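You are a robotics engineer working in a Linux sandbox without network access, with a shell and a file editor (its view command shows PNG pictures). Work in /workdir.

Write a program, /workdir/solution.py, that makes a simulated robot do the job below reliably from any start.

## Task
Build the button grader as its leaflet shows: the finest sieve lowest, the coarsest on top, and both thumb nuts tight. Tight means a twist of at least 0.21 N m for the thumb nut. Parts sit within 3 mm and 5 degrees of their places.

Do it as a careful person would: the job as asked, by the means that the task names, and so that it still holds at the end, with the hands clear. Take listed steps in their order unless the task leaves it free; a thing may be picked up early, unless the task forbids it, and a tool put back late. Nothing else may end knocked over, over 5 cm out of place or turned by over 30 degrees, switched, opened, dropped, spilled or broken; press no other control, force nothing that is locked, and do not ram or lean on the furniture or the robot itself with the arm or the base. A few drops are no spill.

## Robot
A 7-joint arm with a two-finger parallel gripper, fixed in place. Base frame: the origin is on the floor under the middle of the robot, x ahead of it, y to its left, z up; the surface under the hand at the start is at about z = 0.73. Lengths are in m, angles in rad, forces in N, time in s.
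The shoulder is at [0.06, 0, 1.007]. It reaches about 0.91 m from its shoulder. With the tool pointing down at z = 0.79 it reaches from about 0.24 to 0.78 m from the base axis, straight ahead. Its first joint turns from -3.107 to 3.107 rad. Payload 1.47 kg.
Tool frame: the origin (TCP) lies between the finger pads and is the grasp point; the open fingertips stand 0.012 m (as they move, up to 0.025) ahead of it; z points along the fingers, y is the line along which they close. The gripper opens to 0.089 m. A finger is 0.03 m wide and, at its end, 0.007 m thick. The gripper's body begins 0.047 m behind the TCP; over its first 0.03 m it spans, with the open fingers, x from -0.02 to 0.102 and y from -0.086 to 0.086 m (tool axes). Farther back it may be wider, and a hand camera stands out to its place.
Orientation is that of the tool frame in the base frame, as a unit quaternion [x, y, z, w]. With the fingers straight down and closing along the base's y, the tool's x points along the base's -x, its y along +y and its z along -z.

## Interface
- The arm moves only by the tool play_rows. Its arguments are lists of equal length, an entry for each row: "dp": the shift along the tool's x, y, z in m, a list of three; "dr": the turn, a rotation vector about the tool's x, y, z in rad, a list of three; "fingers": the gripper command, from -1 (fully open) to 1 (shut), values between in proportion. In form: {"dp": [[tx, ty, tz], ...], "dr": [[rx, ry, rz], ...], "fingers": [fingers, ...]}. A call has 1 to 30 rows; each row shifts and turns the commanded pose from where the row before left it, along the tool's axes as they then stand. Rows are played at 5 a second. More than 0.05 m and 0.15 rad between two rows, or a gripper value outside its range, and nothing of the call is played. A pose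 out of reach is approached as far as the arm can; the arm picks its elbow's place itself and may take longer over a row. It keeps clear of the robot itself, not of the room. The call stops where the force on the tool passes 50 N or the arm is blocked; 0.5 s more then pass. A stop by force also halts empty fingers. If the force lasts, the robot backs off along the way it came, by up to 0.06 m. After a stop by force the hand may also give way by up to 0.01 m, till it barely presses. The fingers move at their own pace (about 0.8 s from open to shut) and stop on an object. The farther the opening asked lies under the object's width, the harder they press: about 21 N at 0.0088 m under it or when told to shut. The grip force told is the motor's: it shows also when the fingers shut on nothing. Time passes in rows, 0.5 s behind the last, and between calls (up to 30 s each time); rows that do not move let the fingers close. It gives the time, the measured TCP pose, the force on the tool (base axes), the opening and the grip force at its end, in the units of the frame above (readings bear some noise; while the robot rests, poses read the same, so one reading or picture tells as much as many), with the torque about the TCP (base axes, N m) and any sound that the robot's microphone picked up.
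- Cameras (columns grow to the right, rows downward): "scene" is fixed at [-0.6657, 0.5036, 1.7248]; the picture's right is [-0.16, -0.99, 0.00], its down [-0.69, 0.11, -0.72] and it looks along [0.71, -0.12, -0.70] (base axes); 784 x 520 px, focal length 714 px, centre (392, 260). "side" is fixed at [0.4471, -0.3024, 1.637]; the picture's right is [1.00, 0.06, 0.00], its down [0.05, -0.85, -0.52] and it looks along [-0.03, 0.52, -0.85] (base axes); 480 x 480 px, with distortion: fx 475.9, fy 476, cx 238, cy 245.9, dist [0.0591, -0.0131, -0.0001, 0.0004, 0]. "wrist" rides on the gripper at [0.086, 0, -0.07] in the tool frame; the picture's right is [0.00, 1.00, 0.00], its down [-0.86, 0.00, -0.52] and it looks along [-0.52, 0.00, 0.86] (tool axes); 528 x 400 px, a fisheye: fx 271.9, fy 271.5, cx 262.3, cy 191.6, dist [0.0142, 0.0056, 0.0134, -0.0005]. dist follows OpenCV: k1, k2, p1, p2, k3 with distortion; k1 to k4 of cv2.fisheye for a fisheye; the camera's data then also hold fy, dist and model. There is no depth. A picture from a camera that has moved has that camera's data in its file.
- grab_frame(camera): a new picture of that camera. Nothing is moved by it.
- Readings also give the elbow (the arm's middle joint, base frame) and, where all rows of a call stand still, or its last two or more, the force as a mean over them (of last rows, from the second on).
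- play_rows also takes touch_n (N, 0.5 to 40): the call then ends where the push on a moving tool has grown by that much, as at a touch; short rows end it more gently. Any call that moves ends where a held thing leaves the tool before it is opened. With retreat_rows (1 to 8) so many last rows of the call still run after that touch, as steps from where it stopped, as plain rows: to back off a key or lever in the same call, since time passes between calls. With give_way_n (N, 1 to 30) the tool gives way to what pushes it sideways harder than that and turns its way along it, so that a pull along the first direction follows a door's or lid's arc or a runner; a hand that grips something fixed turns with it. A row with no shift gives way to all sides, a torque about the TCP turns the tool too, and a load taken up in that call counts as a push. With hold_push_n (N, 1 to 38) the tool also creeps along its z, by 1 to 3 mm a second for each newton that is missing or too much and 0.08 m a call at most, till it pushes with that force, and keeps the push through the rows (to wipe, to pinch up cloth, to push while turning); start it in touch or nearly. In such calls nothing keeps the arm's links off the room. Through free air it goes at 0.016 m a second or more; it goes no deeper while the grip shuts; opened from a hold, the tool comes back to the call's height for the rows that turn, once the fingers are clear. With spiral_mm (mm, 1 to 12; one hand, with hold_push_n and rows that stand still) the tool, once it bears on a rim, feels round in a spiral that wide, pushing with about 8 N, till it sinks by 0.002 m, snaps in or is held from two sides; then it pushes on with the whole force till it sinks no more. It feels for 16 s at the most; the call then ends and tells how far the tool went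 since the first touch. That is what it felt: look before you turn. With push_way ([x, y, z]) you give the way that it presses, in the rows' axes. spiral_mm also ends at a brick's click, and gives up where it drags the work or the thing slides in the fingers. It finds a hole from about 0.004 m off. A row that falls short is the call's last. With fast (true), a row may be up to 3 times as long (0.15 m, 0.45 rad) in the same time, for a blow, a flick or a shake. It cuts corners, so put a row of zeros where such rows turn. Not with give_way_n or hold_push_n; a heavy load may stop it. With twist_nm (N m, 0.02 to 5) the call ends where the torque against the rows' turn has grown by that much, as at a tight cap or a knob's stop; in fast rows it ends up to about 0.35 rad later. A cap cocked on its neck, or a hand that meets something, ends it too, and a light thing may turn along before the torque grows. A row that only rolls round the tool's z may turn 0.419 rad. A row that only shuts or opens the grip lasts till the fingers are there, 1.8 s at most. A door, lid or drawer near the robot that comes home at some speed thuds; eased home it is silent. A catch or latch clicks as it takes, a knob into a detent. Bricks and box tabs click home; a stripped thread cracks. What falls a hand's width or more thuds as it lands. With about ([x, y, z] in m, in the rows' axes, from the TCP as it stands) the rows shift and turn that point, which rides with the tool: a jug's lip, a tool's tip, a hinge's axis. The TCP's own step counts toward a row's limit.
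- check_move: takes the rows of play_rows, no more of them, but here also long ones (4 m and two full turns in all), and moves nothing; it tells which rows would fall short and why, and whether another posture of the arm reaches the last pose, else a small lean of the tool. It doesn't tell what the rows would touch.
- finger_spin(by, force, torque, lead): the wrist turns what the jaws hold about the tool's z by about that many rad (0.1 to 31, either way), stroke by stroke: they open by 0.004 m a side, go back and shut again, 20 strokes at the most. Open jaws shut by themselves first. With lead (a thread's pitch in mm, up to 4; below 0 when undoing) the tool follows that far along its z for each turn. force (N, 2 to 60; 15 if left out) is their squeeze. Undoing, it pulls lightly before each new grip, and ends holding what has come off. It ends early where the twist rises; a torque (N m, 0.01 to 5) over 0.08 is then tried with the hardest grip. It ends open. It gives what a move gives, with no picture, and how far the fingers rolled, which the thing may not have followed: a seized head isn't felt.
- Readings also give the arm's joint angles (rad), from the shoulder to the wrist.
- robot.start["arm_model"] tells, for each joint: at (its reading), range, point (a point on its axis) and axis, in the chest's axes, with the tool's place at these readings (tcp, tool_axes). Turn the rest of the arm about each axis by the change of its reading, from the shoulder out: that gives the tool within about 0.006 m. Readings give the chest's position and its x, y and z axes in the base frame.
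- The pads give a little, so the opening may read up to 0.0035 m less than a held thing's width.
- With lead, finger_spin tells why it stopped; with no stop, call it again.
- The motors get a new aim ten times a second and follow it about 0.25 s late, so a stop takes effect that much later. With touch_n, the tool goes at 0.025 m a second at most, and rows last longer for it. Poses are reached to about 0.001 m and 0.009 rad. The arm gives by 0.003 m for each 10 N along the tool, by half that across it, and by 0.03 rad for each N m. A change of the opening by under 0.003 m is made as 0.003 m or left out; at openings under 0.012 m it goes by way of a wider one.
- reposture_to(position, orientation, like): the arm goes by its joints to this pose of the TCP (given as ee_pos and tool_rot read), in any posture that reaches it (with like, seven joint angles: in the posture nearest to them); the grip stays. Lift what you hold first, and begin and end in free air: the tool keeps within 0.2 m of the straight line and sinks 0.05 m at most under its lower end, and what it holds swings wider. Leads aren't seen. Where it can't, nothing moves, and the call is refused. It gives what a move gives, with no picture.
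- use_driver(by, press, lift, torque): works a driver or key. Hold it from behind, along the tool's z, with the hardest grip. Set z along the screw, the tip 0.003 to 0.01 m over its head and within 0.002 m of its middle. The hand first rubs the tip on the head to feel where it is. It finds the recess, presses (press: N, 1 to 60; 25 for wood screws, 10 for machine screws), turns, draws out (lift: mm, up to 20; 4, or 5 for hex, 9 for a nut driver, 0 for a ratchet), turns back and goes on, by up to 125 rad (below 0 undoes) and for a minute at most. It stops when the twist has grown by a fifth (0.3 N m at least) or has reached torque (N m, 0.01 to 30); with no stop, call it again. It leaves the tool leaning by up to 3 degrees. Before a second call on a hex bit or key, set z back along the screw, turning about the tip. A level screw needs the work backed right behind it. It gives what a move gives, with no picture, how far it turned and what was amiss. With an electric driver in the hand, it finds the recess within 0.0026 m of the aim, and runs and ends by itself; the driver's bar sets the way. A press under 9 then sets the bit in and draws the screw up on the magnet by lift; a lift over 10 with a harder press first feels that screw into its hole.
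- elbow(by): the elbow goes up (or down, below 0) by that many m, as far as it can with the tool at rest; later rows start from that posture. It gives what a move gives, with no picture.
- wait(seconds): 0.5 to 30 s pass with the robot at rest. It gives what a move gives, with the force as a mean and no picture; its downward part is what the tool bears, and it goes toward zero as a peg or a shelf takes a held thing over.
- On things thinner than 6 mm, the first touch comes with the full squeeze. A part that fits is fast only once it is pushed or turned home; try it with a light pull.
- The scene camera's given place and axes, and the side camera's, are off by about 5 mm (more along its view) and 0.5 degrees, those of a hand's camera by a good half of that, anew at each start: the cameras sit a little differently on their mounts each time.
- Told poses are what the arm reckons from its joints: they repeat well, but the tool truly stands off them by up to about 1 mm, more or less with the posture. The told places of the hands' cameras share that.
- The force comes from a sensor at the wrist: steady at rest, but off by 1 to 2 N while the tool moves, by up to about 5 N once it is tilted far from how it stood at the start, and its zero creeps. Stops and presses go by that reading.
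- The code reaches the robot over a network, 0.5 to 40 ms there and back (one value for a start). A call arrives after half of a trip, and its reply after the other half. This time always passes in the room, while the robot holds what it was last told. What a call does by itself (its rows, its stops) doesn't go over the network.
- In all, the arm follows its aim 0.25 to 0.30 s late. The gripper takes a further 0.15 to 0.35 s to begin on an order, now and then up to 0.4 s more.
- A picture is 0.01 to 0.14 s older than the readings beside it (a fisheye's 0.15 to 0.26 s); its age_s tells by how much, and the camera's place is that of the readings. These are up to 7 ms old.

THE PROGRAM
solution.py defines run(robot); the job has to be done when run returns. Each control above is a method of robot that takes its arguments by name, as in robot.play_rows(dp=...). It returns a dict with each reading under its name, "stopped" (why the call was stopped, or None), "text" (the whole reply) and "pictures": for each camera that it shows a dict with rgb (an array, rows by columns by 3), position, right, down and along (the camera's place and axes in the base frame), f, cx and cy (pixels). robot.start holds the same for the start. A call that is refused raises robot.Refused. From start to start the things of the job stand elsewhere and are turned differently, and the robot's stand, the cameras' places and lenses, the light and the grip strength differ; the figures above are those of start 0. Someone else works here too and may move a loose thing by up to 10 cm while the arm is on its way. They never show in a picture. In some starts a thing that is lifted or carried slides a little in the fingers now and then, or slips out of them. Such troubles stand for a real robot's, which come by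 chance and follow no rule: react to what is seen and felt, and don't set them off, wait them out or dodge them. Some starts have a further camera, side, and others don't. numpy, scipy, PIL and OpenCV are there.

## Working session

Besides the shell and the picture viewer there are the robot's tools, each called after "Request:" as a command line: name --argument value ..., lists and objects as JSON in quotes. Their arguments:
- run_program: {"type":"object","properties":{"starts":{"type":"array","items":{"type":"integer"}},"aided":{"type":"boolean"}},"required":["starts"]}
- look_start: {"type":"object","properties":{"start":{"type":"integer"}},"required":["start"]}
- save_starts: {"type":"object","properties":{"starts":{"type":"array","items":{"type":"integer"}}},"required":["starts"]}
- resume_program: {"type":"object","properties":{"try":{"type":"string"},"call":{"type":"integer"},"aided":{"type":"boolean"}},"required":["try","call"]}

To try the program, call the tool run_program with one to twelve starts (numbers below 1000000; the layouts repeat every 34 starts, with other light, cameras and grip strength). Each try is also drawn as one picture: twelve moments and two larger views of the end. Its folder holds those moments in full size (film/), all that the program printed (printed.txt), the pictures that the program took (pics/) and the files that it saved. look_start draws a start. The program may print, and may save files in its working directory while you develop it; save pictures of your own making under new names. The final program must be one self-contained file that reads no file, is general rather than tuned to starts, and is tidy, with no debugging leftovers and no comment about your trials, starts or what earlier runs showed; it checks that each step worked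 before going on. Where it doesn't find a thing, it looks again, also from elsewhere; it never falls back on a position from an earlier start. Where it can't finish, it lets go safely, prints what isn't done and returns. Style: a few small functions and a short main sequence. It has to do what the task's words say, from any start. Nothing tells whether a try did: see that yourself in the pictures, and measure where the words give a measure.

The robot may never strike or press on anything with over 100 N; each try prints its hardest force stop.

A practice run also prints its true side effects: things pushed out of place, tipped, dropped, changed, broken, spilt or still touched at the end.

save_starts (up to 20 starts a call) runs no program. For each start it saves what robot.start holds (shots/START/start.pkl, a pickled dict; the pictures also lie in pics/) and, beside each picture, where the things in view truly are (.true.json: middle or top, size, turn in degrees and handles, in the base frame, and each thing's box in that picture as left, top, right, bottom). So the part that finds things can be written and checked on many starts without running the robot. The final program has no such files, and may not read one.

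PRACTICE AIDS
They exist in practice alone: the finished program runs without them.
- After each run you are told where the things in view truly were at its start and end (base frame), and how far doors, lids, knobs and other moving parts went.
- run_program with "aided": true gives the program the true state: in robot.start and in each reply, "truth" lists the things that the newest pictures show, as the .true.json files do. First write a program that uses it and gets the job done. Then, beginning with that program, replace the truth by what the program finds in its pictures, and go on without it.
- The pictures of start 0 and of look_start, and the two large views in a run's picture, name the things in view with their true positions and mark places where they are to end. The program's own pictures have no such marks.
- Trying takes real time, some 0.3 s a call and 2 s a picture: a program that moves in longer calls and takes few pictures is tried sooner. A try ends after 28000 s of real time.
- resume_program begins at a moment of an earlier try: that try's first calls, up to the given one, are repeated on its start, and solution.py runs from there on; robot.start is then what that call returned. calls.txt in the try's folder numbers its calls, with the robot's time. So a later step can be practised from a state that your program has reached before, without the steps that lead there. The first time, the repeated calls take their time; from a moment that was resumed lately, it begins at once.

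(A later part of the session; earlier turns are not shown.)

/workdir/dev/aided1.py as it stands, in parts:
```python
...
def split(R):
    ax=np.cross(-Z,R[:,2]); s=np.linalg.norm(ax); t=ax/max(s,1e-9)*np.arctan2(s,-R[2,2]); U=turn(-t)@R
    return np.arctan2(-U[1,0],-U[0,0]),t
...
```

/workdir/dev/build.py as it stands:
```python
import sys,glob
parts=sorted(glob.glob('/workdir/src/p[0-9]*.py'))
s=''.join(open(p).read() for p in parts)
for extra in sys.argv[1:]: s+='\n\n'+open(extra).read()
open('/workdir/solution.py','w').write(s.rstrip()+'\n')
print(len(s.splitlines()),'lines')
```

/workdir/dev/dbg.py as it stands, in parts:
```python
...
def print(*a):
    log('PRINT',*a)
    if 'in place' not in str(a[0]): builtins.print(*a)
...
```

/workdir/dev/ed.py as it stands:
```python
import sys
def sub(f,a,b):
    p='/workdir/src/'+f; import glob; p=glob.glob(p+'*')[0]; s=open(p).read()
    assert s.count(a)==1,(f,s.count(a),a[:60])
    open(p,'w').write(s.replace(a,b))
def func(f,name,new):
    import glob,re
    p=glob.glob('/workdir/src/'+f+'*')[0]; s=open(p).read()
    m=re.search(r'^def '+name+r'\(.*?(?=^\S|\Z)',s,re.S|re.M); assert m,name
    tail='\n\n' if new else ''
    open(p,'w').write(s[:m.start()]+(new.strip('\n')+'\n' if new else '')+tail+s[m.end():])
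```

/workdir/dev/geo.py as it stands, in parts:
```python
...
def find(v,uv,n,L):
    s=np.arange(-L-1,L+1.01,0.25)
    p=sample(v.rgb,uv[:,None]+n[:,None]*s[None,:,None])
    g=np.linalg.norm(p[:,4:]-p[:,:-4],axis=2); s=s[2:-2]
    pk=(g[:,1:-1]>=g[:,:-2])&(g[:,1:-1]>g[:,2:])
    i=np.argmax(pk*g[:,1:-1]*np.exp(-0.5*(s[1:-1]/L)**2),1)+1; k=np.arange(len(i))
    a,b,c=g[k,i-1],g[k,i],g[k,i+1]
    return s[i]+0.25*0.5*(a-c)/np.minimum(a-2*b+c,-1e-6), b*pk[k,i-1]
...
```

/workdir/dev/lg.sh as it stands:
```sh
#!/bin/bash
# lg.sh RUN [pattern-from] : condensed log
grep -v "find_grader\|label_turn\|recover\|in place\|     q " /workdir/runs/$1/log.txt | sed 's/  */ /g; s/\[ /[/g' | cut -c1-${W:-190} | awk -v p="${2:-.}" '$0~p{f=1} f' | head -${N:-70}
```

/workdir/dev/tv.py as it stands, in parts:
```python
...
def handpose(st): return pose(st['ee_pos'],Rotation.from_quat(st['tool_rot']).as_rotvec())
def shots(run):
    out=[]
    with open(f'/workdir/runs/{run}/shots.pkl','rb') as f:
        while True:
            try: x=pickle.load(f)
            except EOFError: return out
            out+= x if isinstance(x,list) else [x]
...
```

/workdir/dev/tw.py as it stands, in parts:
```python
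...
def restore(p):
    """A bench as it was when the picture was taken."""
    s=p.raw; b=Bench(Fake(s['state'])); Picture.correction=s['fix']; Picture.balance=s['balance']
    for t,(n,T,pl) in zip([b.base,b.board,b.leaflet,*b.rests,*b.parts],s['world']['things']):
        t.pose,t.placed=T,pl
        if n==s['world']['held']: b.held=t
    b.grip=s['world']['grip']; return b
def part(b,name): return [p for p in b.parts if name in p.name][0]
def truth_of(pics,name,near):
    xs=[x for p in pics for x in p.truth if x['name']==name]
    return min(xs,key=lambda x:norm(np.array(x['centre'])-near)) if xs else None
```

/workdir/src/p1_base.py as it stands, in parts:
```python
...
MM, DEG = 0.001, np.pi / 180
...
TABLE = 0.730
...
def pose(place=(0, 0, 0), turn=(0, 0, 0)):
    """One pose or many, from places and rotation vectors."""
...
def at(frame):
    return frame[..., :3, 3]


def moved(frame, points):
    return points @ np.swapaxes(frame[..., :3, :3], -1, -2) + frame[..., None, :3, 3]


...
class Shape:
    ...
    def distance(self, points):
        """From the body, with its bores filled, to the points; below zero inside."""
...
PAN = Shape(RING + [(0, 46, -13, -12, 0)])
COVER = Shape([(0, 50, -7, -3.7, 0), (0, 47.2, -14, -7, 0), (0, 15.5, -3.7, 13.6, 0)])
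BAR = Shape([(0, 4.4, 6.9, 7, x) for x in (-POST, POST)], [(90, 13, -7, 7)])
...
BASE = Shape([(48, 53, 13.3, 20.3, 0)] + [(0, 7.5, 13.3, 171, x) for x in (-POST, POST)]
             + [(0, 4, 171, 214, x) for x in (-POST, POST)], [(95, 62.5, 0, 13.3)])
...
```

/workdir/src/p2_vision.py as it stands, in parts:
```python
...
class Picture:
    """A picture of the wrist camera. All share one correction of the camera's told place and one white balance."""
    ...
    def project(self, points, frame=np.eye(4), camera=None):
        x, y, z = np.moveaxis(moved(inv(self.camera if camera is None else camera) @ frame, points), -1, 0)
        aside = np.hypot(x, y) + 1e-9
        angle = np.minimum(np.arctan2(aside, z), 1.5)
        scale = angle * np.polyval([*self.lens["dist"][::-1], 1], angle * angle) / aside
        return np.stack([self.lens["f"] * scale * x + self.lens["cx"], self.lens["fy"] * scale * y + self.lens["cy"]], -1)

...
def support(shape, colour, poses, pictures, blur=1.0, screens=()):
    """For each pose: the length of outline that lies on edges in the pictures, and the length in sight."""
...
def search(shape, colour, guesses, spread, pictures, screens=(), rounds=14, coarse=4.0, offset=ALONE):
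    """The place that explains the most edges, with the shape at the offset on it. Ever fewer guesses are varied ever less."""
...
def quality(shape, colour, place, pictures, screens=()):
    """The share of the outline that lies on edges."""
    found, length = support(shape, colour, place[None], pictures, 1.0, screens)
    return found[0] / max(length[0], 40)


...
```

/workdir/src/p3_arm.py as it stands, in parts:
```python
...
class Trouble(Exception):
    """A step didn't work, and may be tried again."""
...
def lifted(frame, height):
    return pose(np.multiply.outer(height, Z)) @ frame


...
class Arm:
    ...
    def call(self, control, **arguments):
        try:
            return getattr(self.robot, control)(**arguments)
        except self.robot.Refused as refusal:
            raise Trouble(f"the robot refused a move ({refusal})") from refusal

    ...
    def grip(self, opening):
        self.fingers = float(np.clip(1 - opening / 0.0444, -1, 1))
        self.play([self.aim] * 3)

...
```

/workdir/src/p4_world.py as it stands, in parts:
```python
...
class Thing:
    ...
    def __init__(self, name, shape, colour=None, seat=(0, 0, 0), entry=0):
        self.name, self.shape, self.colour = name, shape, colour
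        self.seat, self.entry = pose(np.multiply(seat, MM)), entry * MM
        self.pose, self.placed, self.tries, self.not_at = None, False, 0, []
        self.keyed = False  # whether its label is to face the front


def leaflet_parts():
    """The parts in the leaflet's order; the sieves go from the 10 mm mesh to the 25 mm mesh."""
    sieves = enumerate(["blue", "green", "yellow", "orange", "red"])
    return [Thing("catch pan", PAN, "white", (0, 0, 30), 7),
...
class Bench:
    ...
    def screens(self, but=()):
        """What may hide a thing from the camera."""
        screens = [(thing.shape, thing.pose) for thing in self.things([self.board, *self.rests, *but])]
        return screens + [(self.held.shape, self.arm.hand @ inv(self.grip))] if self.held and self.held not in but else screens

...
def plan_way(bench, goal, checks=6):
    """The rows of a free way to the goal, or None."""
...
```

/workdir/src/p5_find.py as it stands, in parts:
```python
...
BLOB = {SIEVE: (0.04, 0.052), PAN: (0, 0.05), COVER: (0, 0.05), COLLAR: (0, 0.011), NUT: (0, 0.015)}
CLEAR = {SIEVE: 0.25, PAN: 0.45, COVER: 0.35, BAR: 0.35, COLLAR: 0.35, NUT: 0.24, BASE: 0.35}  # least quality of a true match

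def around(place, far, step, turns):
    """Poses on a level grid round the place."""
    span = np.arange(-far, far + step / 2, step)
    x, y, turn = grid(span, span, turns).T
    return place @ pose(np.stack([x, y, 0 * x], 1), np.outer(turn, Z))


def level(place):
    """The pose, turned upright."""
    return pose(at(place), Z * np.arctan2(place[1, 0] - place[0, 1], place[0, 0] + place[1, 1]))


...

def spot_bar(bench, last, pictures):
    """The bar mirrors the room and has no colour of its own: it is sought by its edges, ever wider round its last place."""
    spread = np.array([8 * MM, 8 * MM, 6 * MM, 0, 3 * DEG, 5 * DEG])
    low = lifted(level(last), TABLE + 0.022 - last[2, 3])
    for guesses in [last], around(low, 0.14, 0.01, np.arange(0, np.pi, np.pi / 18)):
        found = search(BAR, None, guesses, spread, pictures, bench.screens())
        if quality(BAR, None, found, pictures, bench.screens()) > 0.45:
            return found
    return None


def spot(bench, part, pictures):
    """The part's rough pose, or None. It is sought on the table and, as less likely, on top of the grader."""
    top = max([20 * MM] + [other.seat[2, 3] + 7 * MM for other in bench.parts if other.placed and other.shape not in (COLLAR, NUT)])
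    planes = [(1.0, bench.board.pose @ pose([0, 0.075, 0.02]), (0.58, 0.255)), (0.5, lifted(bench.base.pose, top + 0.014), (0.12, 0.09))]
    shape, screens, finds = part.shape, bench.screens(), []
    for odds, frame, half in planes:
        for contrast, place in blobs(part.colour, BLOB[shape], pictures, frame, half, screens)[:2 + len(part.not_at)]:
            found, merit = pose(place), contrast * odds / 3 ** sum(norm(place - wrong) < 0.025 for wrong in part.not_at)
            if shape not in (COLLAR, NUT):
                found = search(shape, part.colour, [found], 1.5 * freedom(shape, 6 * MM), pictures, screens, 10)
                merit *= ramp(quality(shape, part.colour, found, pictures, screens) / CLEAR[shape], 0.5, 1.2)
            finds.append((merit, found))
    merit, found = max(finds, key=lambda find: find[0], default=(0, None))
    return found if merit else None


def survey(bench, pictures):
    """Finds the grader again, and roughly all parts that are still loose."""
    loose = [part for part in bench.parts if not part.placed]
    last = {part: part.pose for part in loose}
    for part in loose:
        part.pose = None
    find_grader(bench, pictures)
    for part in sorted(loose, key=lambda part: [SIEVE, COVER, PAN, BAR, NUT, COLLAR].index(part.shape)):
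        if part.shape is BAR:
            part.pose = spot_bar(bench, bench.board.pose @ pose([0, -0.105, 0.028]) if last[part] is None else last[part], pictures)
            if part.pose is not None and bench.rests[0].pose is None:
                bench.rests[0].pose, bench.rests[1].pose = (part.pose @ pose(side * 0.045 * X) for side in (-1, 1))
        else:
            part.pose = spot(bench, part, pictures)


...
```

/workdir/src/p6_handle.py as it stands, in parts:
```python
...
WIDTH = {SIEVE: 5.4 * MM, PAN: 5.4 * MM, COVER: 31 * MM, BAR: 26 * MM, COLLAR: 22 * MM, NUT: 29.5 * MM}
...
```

```bash
cd /workdir/dev; cat > u12.py <<'E'
from tw import *
spread = np.array([8 * MM, 8 * MM, 6 * MM, 0, 3 * DEG, 5 * DEG])
for r in sorted(glob.glob('../runs/036*')+glob.glob('../runs/031_start13[05]'))[int(sys.argv[1])::2]:
    r=r.split('/')[-1]; S=shots(r)
    ks=[k for k in range(len(S)-3) if [s['tag'] for s in S[k:k+3]]==['overview']*3 and S[k+3]['tag']!='overview']
    for k in ks[:3]:
        P=[]
        for s in S[k:k+4]:
            p=Picture(s['pictures']['wrist'],handpose(s['state']),s['state']['width']); p.raw=s; p.truth=s['truth']; P.append(p)
        b=restore(P[3]); P=P[:3]; bar=part(b,'bar')
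        if bar.placed: continue
        bar.pose=None; x=truth_of(P,'clamp bar',at(b.base.pose)); T=pose(x['centre'],Z*x['yaw']*DEG); sc=b.screens()
        F=search(BAR,None,[T],spread,P,sc); out=f"{r} {k} true q {quality(BAR,None,F,P,sc):.2f} len {support(BAR,None,F[None],P,1.,sc)[1][0]:.0f}"
        low=lifted(level(T),TABLE+.022-T[2,3]); g=around(low,.14,.01,np.arange(0,np.pi,np.pi/18))
        W=search(BAR,None,g,spread,P,sc); out+=f" | wide off {(at(W)-at(T))/MM} q {quality(BAR,None,W,P,sc):.2f}"
        for p in P:   # wipe the bar out of the pictures
            m=np.zeros(p.free.shape,np.uint8); cv2.fillConvexPoly(m,cv2.convexHull(p.project(BAR.points,T).round().astype(np.int32)),1)
            p.rgb=cv2.GaussianBlur(cv2.inpaint(p.lens['rgb'],cv2.dilate(m,np.ones((7,7))),3,cv2.INPAINT_TELEA).astype(np.float32),(0,0),.6); p.fields={}
        W=search(BAR,None,[T],spread,P,sc); out+=f" | wiped near q {quality(BAR,None,W,P,sc):.2f}"
        W=search(BAR,None,g,spread,P,sc); print(out,f"wide q {quality(BAR,None,W,P,sc):.2f} at {at(inv(T)@W)/MM}",flush=True)
E
python u12.py 0 > u6a.txt & python u12.py 1 > u6b.txt; wait; cat u6a.txt u6b.txt
```

```text
031_start130 5 true q 0.48 len 1111 | wide off [-0.34 -0.16 -1.66] q 0.45 | wiped near q 0.25 wide q 0.27 at [ 9.24 81.21  2.01]
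036_start131 6 true q 0.51 len 1164 | wide off [-1.13 -0.99 -3.07] q 0.46 | wiped near q 0.24 wide q 0.34 at [ 41.91 -54.03  14.04]
036_start224 6 true q 0.47 len 1135 | wide off [-0.08  0.46 -0.57] q 0.47 | wiped near q 0.22 wide q 0.73 at [ -4.42 105.03 -15.59]
036_start224 25 true q 0.44 len 931 | wide off [0.58 0.04 0.67] q 0.44 | wiped near q 0.20 wide q 0.28 at [-15.13 -56.07   8.45]
036_start224 87 true q 0.45 len 1004 | wide off [ 0.25  0.11 -0.65] q 0.44 | wiped near q 0.20 wide q 0.29 at [ -9.51 -57.21   8.03]
036_start230 6 true q 0.46 len 1162 | wide off [-0.94  0.24 -0.33] q 0.45 | wiped near q 0.17 wide q 0.69 at [  3.52 104.74 -17.86]
036_start230 52 true q 0.44 len 920 | wide off [-0.39  0.67  0.9 ] q 0.43 | wiped near q 0.15 wide q 0.31 at [121.27 -53.98  16.03]
036_start230 72 true q 0.46 len 1011 | wide off [-0.72  0.5  -0.05] q 0.45 | wiped near q 0.18 wide q 0.27 at [ 24.02 -56.11  11.83]
036_start255 6 true q 0.51 len 1083 | wide off [0.48 1.52 2.86] q 0.50 | wiped near q 0.24 wide q 0.28 at [-8.85 82.49 11.47]
031_start135 5 true q 0.48 len 1125 | wide off [-1.57  0.66 -0.22] q 0.47 | wiped near q 0.22 wide q 0.38 at [ -7.57 104.97 -12.3 ]
031_start135 22 true q 0.32 len 874 | wide off [-1.66  0.19 -1.59] q 0.35 | wiped near q 0.20 wide q 0.26 at [-10.76  82.27  12.37]
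031_start135 86 true q 0.45 len 1000 | wide off [-0.98 -1.2  -1.46] q 0.41 | wiped near q 0.19 wide q 0.30 at [ 29.02 -54.76  17.29]
036_start223 6 true q 0.46 len 1135 | wide off [ 0.3  -0.32  0.29] q 0.46 | wiped near q 0.17 wide q 0.35 at [-127.99 -112.19  -11.44]
036_start225 6 true q 0.57 len 1053 | wide off [-0.54  0.41 -1.29] q 0.55 | wiped near q 0.24 wide q 0.67 at [  4.88 105.15 -16.62]
036_start245 6 true q 0.51 len 1075 | wide off [-0.44  1.33  0.4 ] q 0.50 | wiped near q 0.24 wide q 0.41 at [ -3.6  106.17 -11.25]
036_start777777 6 true q 0.54 len 1114 | wide off [-0.81  0.16  0.28] q 0.54 | wiped near q 0.23 wide q 0.34 at [ 14.72 -53.52  16.65]
036_start777777 50 true q 0.48 len 840 | wide off [-0.26 -0.45  1.16] q 0.48 | wiped near q 0.21 wide q 0.31 at [121.4  -56.52  12.34]
```

```bash
cd /workdir/dev; python - <<'E'
from ed import *
func('p5','spot_bar','''
def spot_bar(bench, last, pictures):
    """The bar mirrors the room and has no colour of its own: it is sought by its edges, ever wider round its last place."""
    spread = np.array([8 * MM, 8 * MM, 6 * MM, 0, 3 * DEG, 5 * DEG])
    low = lifted(level(last), TABLE + 0.022 - last[2, 3])
    for guesses in [last], around(low, 0.14, 0.01, np.arange(0, np.pi, np.pi / 18)):
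        found = search(BAR, None, guesses, spread, pictures, bench.screens())
        in_base = BASE.distance(moved(inv(bench.base.pose) @ found, BAR.points)).min() < -4.5 * MM
        if quality(BAR, None, found, pictures, bench.screens()) > 0.8 * CLEAR[BAR] and not in_base:
            return found
    return last
''')
sub('p5','COVER: 0.35, BAR: 0.35,','COVER: 0.35, BAR: 0.45,')
sub('p5','''            if part.pose is not None and bench.rests[0].pose is None:
''','''            if bench.rests[0].pose is None:
''')
E
grep -h -B1 "left the tool;\|slipped out\|askew" ../runs/0[123]*/log.txt | grep -v "^--" | sed 's/  */ /g; s/\[ /[/g' | grep -v "PRINT.*left the tool" | cut -c1-130 | tail -40; grep "PRINT.*\(left the tool\|slipped\|askew\)" ../runs/0[123]*/log.txt | sed 's/.*runs\///; s/\/log.*PRINT//' | cut -c1-50
```

```text
[c740 p77 cpu165] PRINT yellow sieve: it doesn't go onto its seat
[c743 p77 cpu166] play_rows {} stopped: stopped in row 23: the held thing left the tool; the commanded pose is now the measured on
[c743 p77 cpu166] set_down TROUBLE stopped in row 23: the held thing left the tool; the commanded pose is now the measured one
[c1007 p138 cpu245] measure_grip right thumb nut at [579. -51.8 779.8] tilt 0.8 yaw -119.0 | err [0. 0.2 -0.2] ttilt 0 tyaw 29.0 p
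[c1009 p138 cpu245] play_rows {} stopped: stopped in row 5: the held thing left the tool; the commanded pose is now the measured o
[c220 p59 cpu70] q measure_grip yellow 0.10
[c220 p59 cpu70] measure_grip TROUBLE it sits askew in the fingers
[c220 p59 cpu70] PRINT yellow sieve: it sits askew in the fingers
[c424 p108 cpu73] play stop: row 6: the held thing left the tool pos [658.9 73.8 799.4] F [0.2 -0.2 -0.4] Mz -0.010 w 0.0 t 653.6 
[c522 p129 cpu83] play stop: row 19: the held thing left the tool pos [438.3 297.1 977.9] F [-0.7 1. -0.6] Mz -0.010 w 0.0 t 952.3
[c230 p56 cpu46] play stop: row 7: the held thing left the tool pos [393.7 239.9 816. ] F [0.6 0. 0.4] Mz -0.010 w 0.0 t 361.7 
[c305 p71 cpu69] play stop: row 4: the held thing left the tool pos [547.8 44.9 921.3] F [0. -0.1 -0.9] Mz 0.000 w 0.0 t 489.6 
[c199 p47 cpu53] play stop: row 5: the held thing left the tool pos [180.1 499.9 815.9] F [-0.1 0.7 0.3] Mz 0.020 w 0.0 t 322.6 
[c84 p22 cpu33] play stop: row 7: the held thing left the tool pos [330. 357. 815.9] F [0.7 0.2 -0.2] Mz -0.010 w 0.0 t 144.2 
[c500 p121 cpu138] play stop: row 5: the held thing left the tool pos [727. 96.1 899.9] F [0.3 -0.8 -0.1] Mz 0.000 w 0.0 t 826.1 
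[c533 p129 cpu145] play stop: row 6: the held thing left the tool pos [728.7 76.4 898.7] F [-0.2 -1. 0.1] Mz 0.000 w 0.0 t 876.8 
[c425 p93 cpu90] play stop: row 19: the held thing left the tool pos [364.2 269.4 997.2] F [0. -0.1 -0.7] Mz -0.010 w 0.0 t 668.3 
[c227 p52 cpu56] play stop: row 9: the held thing left the tool pos [353.4 334.6 898.3] F [0.1 0.5 -0.1] Mz 0.000 w 0.0 t 363.9 
012_start0 right thumb nut: stopped in row 5: the 
015_start26 yellow sieve: it sits askew in the fin
016_start24 right thumb nut: stopped in row 6: the
016_start24 left thumb nut: stopped in row 19: the
026_start60 orange sieve: stopped in row 7: the he
031_start112 red sieve: stopped in row 4: the held
031_start117 yellow sieve: stopped in row 5: the h
031_start135 blue sieve: stopped in row 7: the hel
031_start135 right thumb nut: stopped in row 5: th
031_start135 right thumb nut: stopped in row 6: th
036_start225 right thumb nut: stopped in row 19: t
036_start230 red sieve: stopped in row 9: the held
```

```bash
cd /workdir/dev; cat > u13.py <<'E'
from tw import *
spread = np.array([8 * MM, 8 * MM, 6 * MM, 0, 3 * DEG, 5 * DEG]); rg=np.random.default_rng(int(sys.argv[1]))
for r in sorted(glob.glob('../runs/036*')+glob.glob('../runs/031_start13[05]')+glob.glob('../runs/026_start1[01]*'))[int(sys.argv[1])::2]:
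    r=r.split('/')[-1]; S=shots(r)
    ks=[k for k in range(len(S)-3) if [s['tag'] for s in S[k:k+3]]==['overview']*3 and S[k+3]['tag']!='overview']
    for k in ks[:2]:
        P=[]
        for s in S[k:k+4]:
            p=Picture(s['pictures']['wrist'],handpose(s['state']),s['state']['width']); p.raw=s; p.truth=s['truth']; P.append(p)
        b=restore(P[3]); P=P[:3]; bar=part(b,'bar')
        if bar.placed: continue
        bar.pose=None; x=truth_of(P,'clamp bar',at(b.base.pose)); T=pose(x['centre'],Z*x['yaw']*DEG); sc=b.screens(); t=time.time()
        g=around(b.board.pose@pose([*rg.uniform(-.006,.006,2),.022]),.45,.012,np.arange(0,np.pi,np.pi/18)+rg.uniform(0,.17))
        g=g[abs(at(inv(b.board.pose)@g)[:,1])<.18]
        W=search(BAR,None,g,spread,P,sc); print(r,k,len(g),f"t {time.time()-t:.0f} off {at(inv(T)@W)/MM} q {quality(BAR,None,W,P,sc):.2f}",flush=True)
E
python u13.py 0 > u6a.txt & python u13.py 1 > u6b.txt; wait; cat u6a.txt u6b.txt; N=26 ./lg.sh 031_start135 "confirm left collar"
```

```text
026_start105 5 41040 t 23 off [-0.17  0.52  0.08] q 0.59
026_start111 5 41040 t 21 off [ 0.68  0.49 -4.19] q 0.38
026_start111 83 41040 t 21 off [-0.66  1.23 -2.39] q 0.45
031_start130 5 41040 t 17 off [-0.2  -0.52 -1.98] q 0.46
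036_start131 6 41040 t 21 off [ 0.51 -2.13 -4.14] q 0.44
036_start224 6 41040 t 17 off [-0.61  0.05 -0.51] q 0.47
036_start224 25 41040 t 19 off [  8.48 275.21  -5.39] q 0.37
036_start230 6 41040 t 18 off [-0.82  0.37  0.83] q 0.46
036_start230 52 41040 t 22 off [-2.07 -0.8  -2.06] q 0.39
036_start255 6 41040 t 21 off [-0.99  0.52  0.41] q 0.51
026_start106 5 41040 t 24 off [ 0.22 -1.43 -4.03] q 0.54
026_start106 32 41040 t 23 off [ 0.06 -0.12 -0.45] q 0.51
026_start116 5 41040 t 17 off [-1.01 -0.69 -0.08] q 0.61
031_start135 5 41040 t 16 off [-2.07 -1.43 -1.6 ] q 0.44
031_start135 22 41040 t 21 off [-0.81 80.83  4.69] q 0.26
036_start223 6 41040 t 22 off [0.16 0.47 0.49] q 0.45
036_start225 6 41040 t 19 off [-0.03  0.1  -0.97] q 0.55
036_start245 6 41040 t 20 off [-0.97 -0.32 -1.54] q 0.49
036_start777777 6 41040 t 23 off [-2.41 -3.81 -7.73] q 0.47
036_start777777 50 41040 t 18 off [-4.86 -0.65  1.15] q 0.42
[c479 p116 cpu135] confirm left collar True off [0.5 -0.3 0.6 0. 0. -15.2] at [477.2 440.7 932.6] tilt 0.0 yaw -60.1 | err [-0.8 -0.3 0.6] ttilt 0 tyaw -118.0
[c488 p119 cpu137] examine right thumb nut at [725.7 95.6 749. ] tilt 0.0 yaw 0.0 | err [-0.3 0.6 0. ] ttilt 0 tyaw 116.0
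[c495 p120 cpu138] play 5 stop: None pos [726.9 96.5 769.2] F [0.3 -0.8 -0.1] Mz 0.000 w 49.6 t 819.7 
[c496 p120 cpu138] close_on right thumb nut at [725.7 96. 749.4] tilt 0.4 yaw 0.2 | err [-0.3 1. 0.4] ttilt 0 tyaw 116.0 part-in-hand [-1.2 -0. 20. ] lean 0.0 w 29.2 hand lean 0
[c498 p121 cpu138] measure_grip right thumb nut at [724.4 95.4 787.3] tilt 3.0 yaw -0.6 | err [-1.6 -0.6 -0.7] ttilt 0 tyaw 118.0 part-in-hand [-2.4 -0. 21.4] lean 2.9 w 29.2
[c500 p121 cpu138] play stop: row 5: the held thing left the tool pos [727. 96.1 899.9] F [0.3 -0.8 -0.1] Mz 0.000 w 0.0 t 826.1 
[c500 p121 cpu138] PRINT right thumb nut: stopped in row 5: the held thing left the tool; the commanded pose is now the measured one
[c512 p124 cpu142] survey 
 right thumb nut at [728. 76.3 750. ] tilt 0.0 yaw 0.0 | err [-2. -0.7 1. ] ttilt 0 tyaw 120.0
 left thumb nut at [761.7 247.8 750. ] tilt 0.0 yaw 0.0 | err [-0.3 1.8 1. ] ttilt 0 tyaw -132.0
[c521 p127 cpu144] examine right thumb nut at [729.3 76.9 749. ] tilt 0.0 yaw -60.1 | err [-0.7 -0.1 0. ] ttilt 0 tyaw 120.0
[c528 p128 cpu145] play 5 stop: None pos [728.3 76.6 767.7] F [0.1 -0.8 -0.2] Mz 0.000 w 49.6 t 870.2 
[c529 p128 cpu145] close_on right thumb nut at [728.3 76.5 748.7] tilt 0.4 yaw -60.0 | err [-1.7 -0.5 -0.3] ttilt 0 tyaw 120.0 part-in-hand [0.2 0. 19.1] lean 0.0 w 29.9 hand lean 0
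[c531 p129 cpu145] measure_grip right thumb nut at [728. 76.6 788.1] tilt 2.6 yaw -59.6 | err [-2. -0.4 -0.9] ttilt 1 tyaw 119.0 part-in-hand [-0.7 0.1 20.1] lean 2.2 w 29.9
[c533 p129 cpu145] play stop: row 6: the held thing left the tool pos [728.7 76.4 898.7] F [-0.2 -1. 0.1] Mz 0.000 w 0.0 t 876.8 
[c533 p129 cpu145] PRINT right thumb nut: stopped in row 6: the held thing left the tool; the commanded pose is now the measured one
[c545 p132 cpu149] survey 
 right thumb nut at [731.5 76.3 750. ] tilt 0.0 yaw 0.0 | err [-1.5 -0.7 1. ] ttilt 0 tyaw 108.0
 left thumb nut at [761.7 247.8 750. ] tilt 0.0 yaw 0.0 | err [-0.3 1.8 1. ] ttilt 0 tyaw -132.0
[c546 p132 cpu149] repo stop: None pos [289.8 547.5 1034.9] F [0.1 -0.8 -0.1] Mz 0.050 w 43.2 t 894.1 
[c553 p134 cpu149] repo stop: None pos [710.6 153.4 838.8] F [0.2 -0.8 -0.3] Mz 0.030 w 43.2 t 906.2 
[c556 p135 cpu151] examine right thumb nut at [732.3 76.6 749. ] tilt 0.0 yaw 60.0 | err [-0.7 -0.4 0. ] ttilt 0 tyaw 108.0
[c563 p136 cpu152] play 5 stop: None pos [731.2 75.7 768. ] F [0. -0.9 -0.7] Mz 0.000 w 49.1 t 923.8 
[c564 p136 cpu152] close_on right thumb nut at [731.6 75.6 749.3] tilt 0.3 yaw 60.0 | err [-1.4 -1.4 0.3] ttilt 0 tyaw 108.0 part-in-hand [0.4 -0. 19. ] lean 0.0 w 29.2 hand lean 0
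[c566 p137 cpu152] measure_grip right thumb nut at [731.7 75.9 788.7] tilt 4.1 yaw 61.7 | err [-0.3 -0.1 0.7] ttilt 0 tyaw 106.0 part-in-hand [0.6 0. 18.8] lean 4.1 w 29.2
[c569 p138 cpu152] measure_grip right thumb nut at [580.4 337. 974.2] tilt 6.9 yaw 89.2 | err [-0.6 -0. 0.2] ttilt 4 tyaw 135.0 part-in-hand [0.2 0.1 19.3] lean 2.9 w 29.2
```

```bash
cd /workdir/dev; python - <<'E'
from ed import *
func('p5','spot_bar','''
def spot_bar(bench, part, last, pictures):
    """The bar mirrors the room and has no colour of its own: it is sought by its edges, near its last place or in front of
    the base, then farther round that, then all over the board."""
    likely = bench.base.pose @ pose([0, -0.155, 0.019]) if last is None else last
    turns, spread = np.arange(0, 180, 10) * DEG, np.array([8 * MM, 8 * MM, 6 * MM, 0, 3 * DEG, 5 * DEG])
    near = around(lifted(level(likely), TABLE + 0.022 - likely[2, 3]), 0.14, 0.01, turns)
    anywhere = around(lifted(bench.board.pose, 0.022), 0.48, 0.012, turns)
    finds = [(0.28, last)]
    for odds, guesses in (1, [likely]), (0.9, near), (0.8, anywhere[abs(at(inv(bench.board.pose) @ anywhere)[:, 1]) < 0.18]):
        found = search(BAR, None, guesses, spread, pictures, bench.screens())
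        if BASE.distance(moved(inv(bench.base.pose) @ found, BAR.points)).min() > -4.5 * MM:
            finds.append((odds * quality(BAR, None, found, pictures, bench.screens()) * part.hope(at(found)) ** 0.25, found))
        if finds[-1][0] > 0.37:
            break
    return max(finds, key=lambda find: find[0])[1]
''')
sub('p5','''            part.pose = spot_bar(bench, bench.board.pose @ pose([0, -0.105, 0.028]) if last[part] is None else last[part], pictures)
            if bench.rests[0].pose is None:
''','''            part.pose = spot_bar(bench, part, last[part], pictures)
            if part.pose is not None and bench.rests[0].pose is None:
''')
sub('p5','contrast * odds / 3 ** sum(norm(place - wrong) < 0.025 for wrong in part.not_at)','contrast * odds * part.hope(place)')
sub('p4','''        self.keyed = False  # whether its label is to face the front
''','''        self.keyed = False  # whether its label is to face the front

    def hope(self, place):
        """A place counts for less each time that the thing has turned out not to be there."""
        return 3.0 ** -sum(norm(place - wrong) < 0.025 for wrong in self.not_at)
''')
E
cat > drop.py <<'E'
DROPPED=set(); _travel=travel; DR=[None]
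def travel(bench,goals):
    part,arm=bench.held,bench.arm
    if DR[0] is None: DR[0]=np.random.default_rng(int(abs(arm.robot.start['ee_pos'][0])*1e5))
    if part and part.name not in DROPPED and sys._getframe(1).f_code.co_name=='put_on':
        DROPPED.add(part.name)
        rows=plan_way(bench,goals[0])
        if rows is not None and DR[0].random()<(1 if part.shape in(BAR,PAN,COVER) else 0.5):
            k=int(DR[0].integers(2,min(len(rows),27))); rows=np.array([*rows,*[rows[-1]]*4])[:k+3]
            r=arm.rows(rows); r['fingers'][k-2:]=[float(1-(WIDTH[part.shape]+.008)/.0444)]*(len(rows)-k+2)
            arm.state=arm.call('play_rows',**r); arm.aim=arm.hand; arm.grip(0)
            raise Trouble(f"FORCED DROP at {at(arm.hand)/MM} row {k}")
    return _travel(bench,goals)
E
python build.py dbg.py drop.py
```

```text
1294 lines
```

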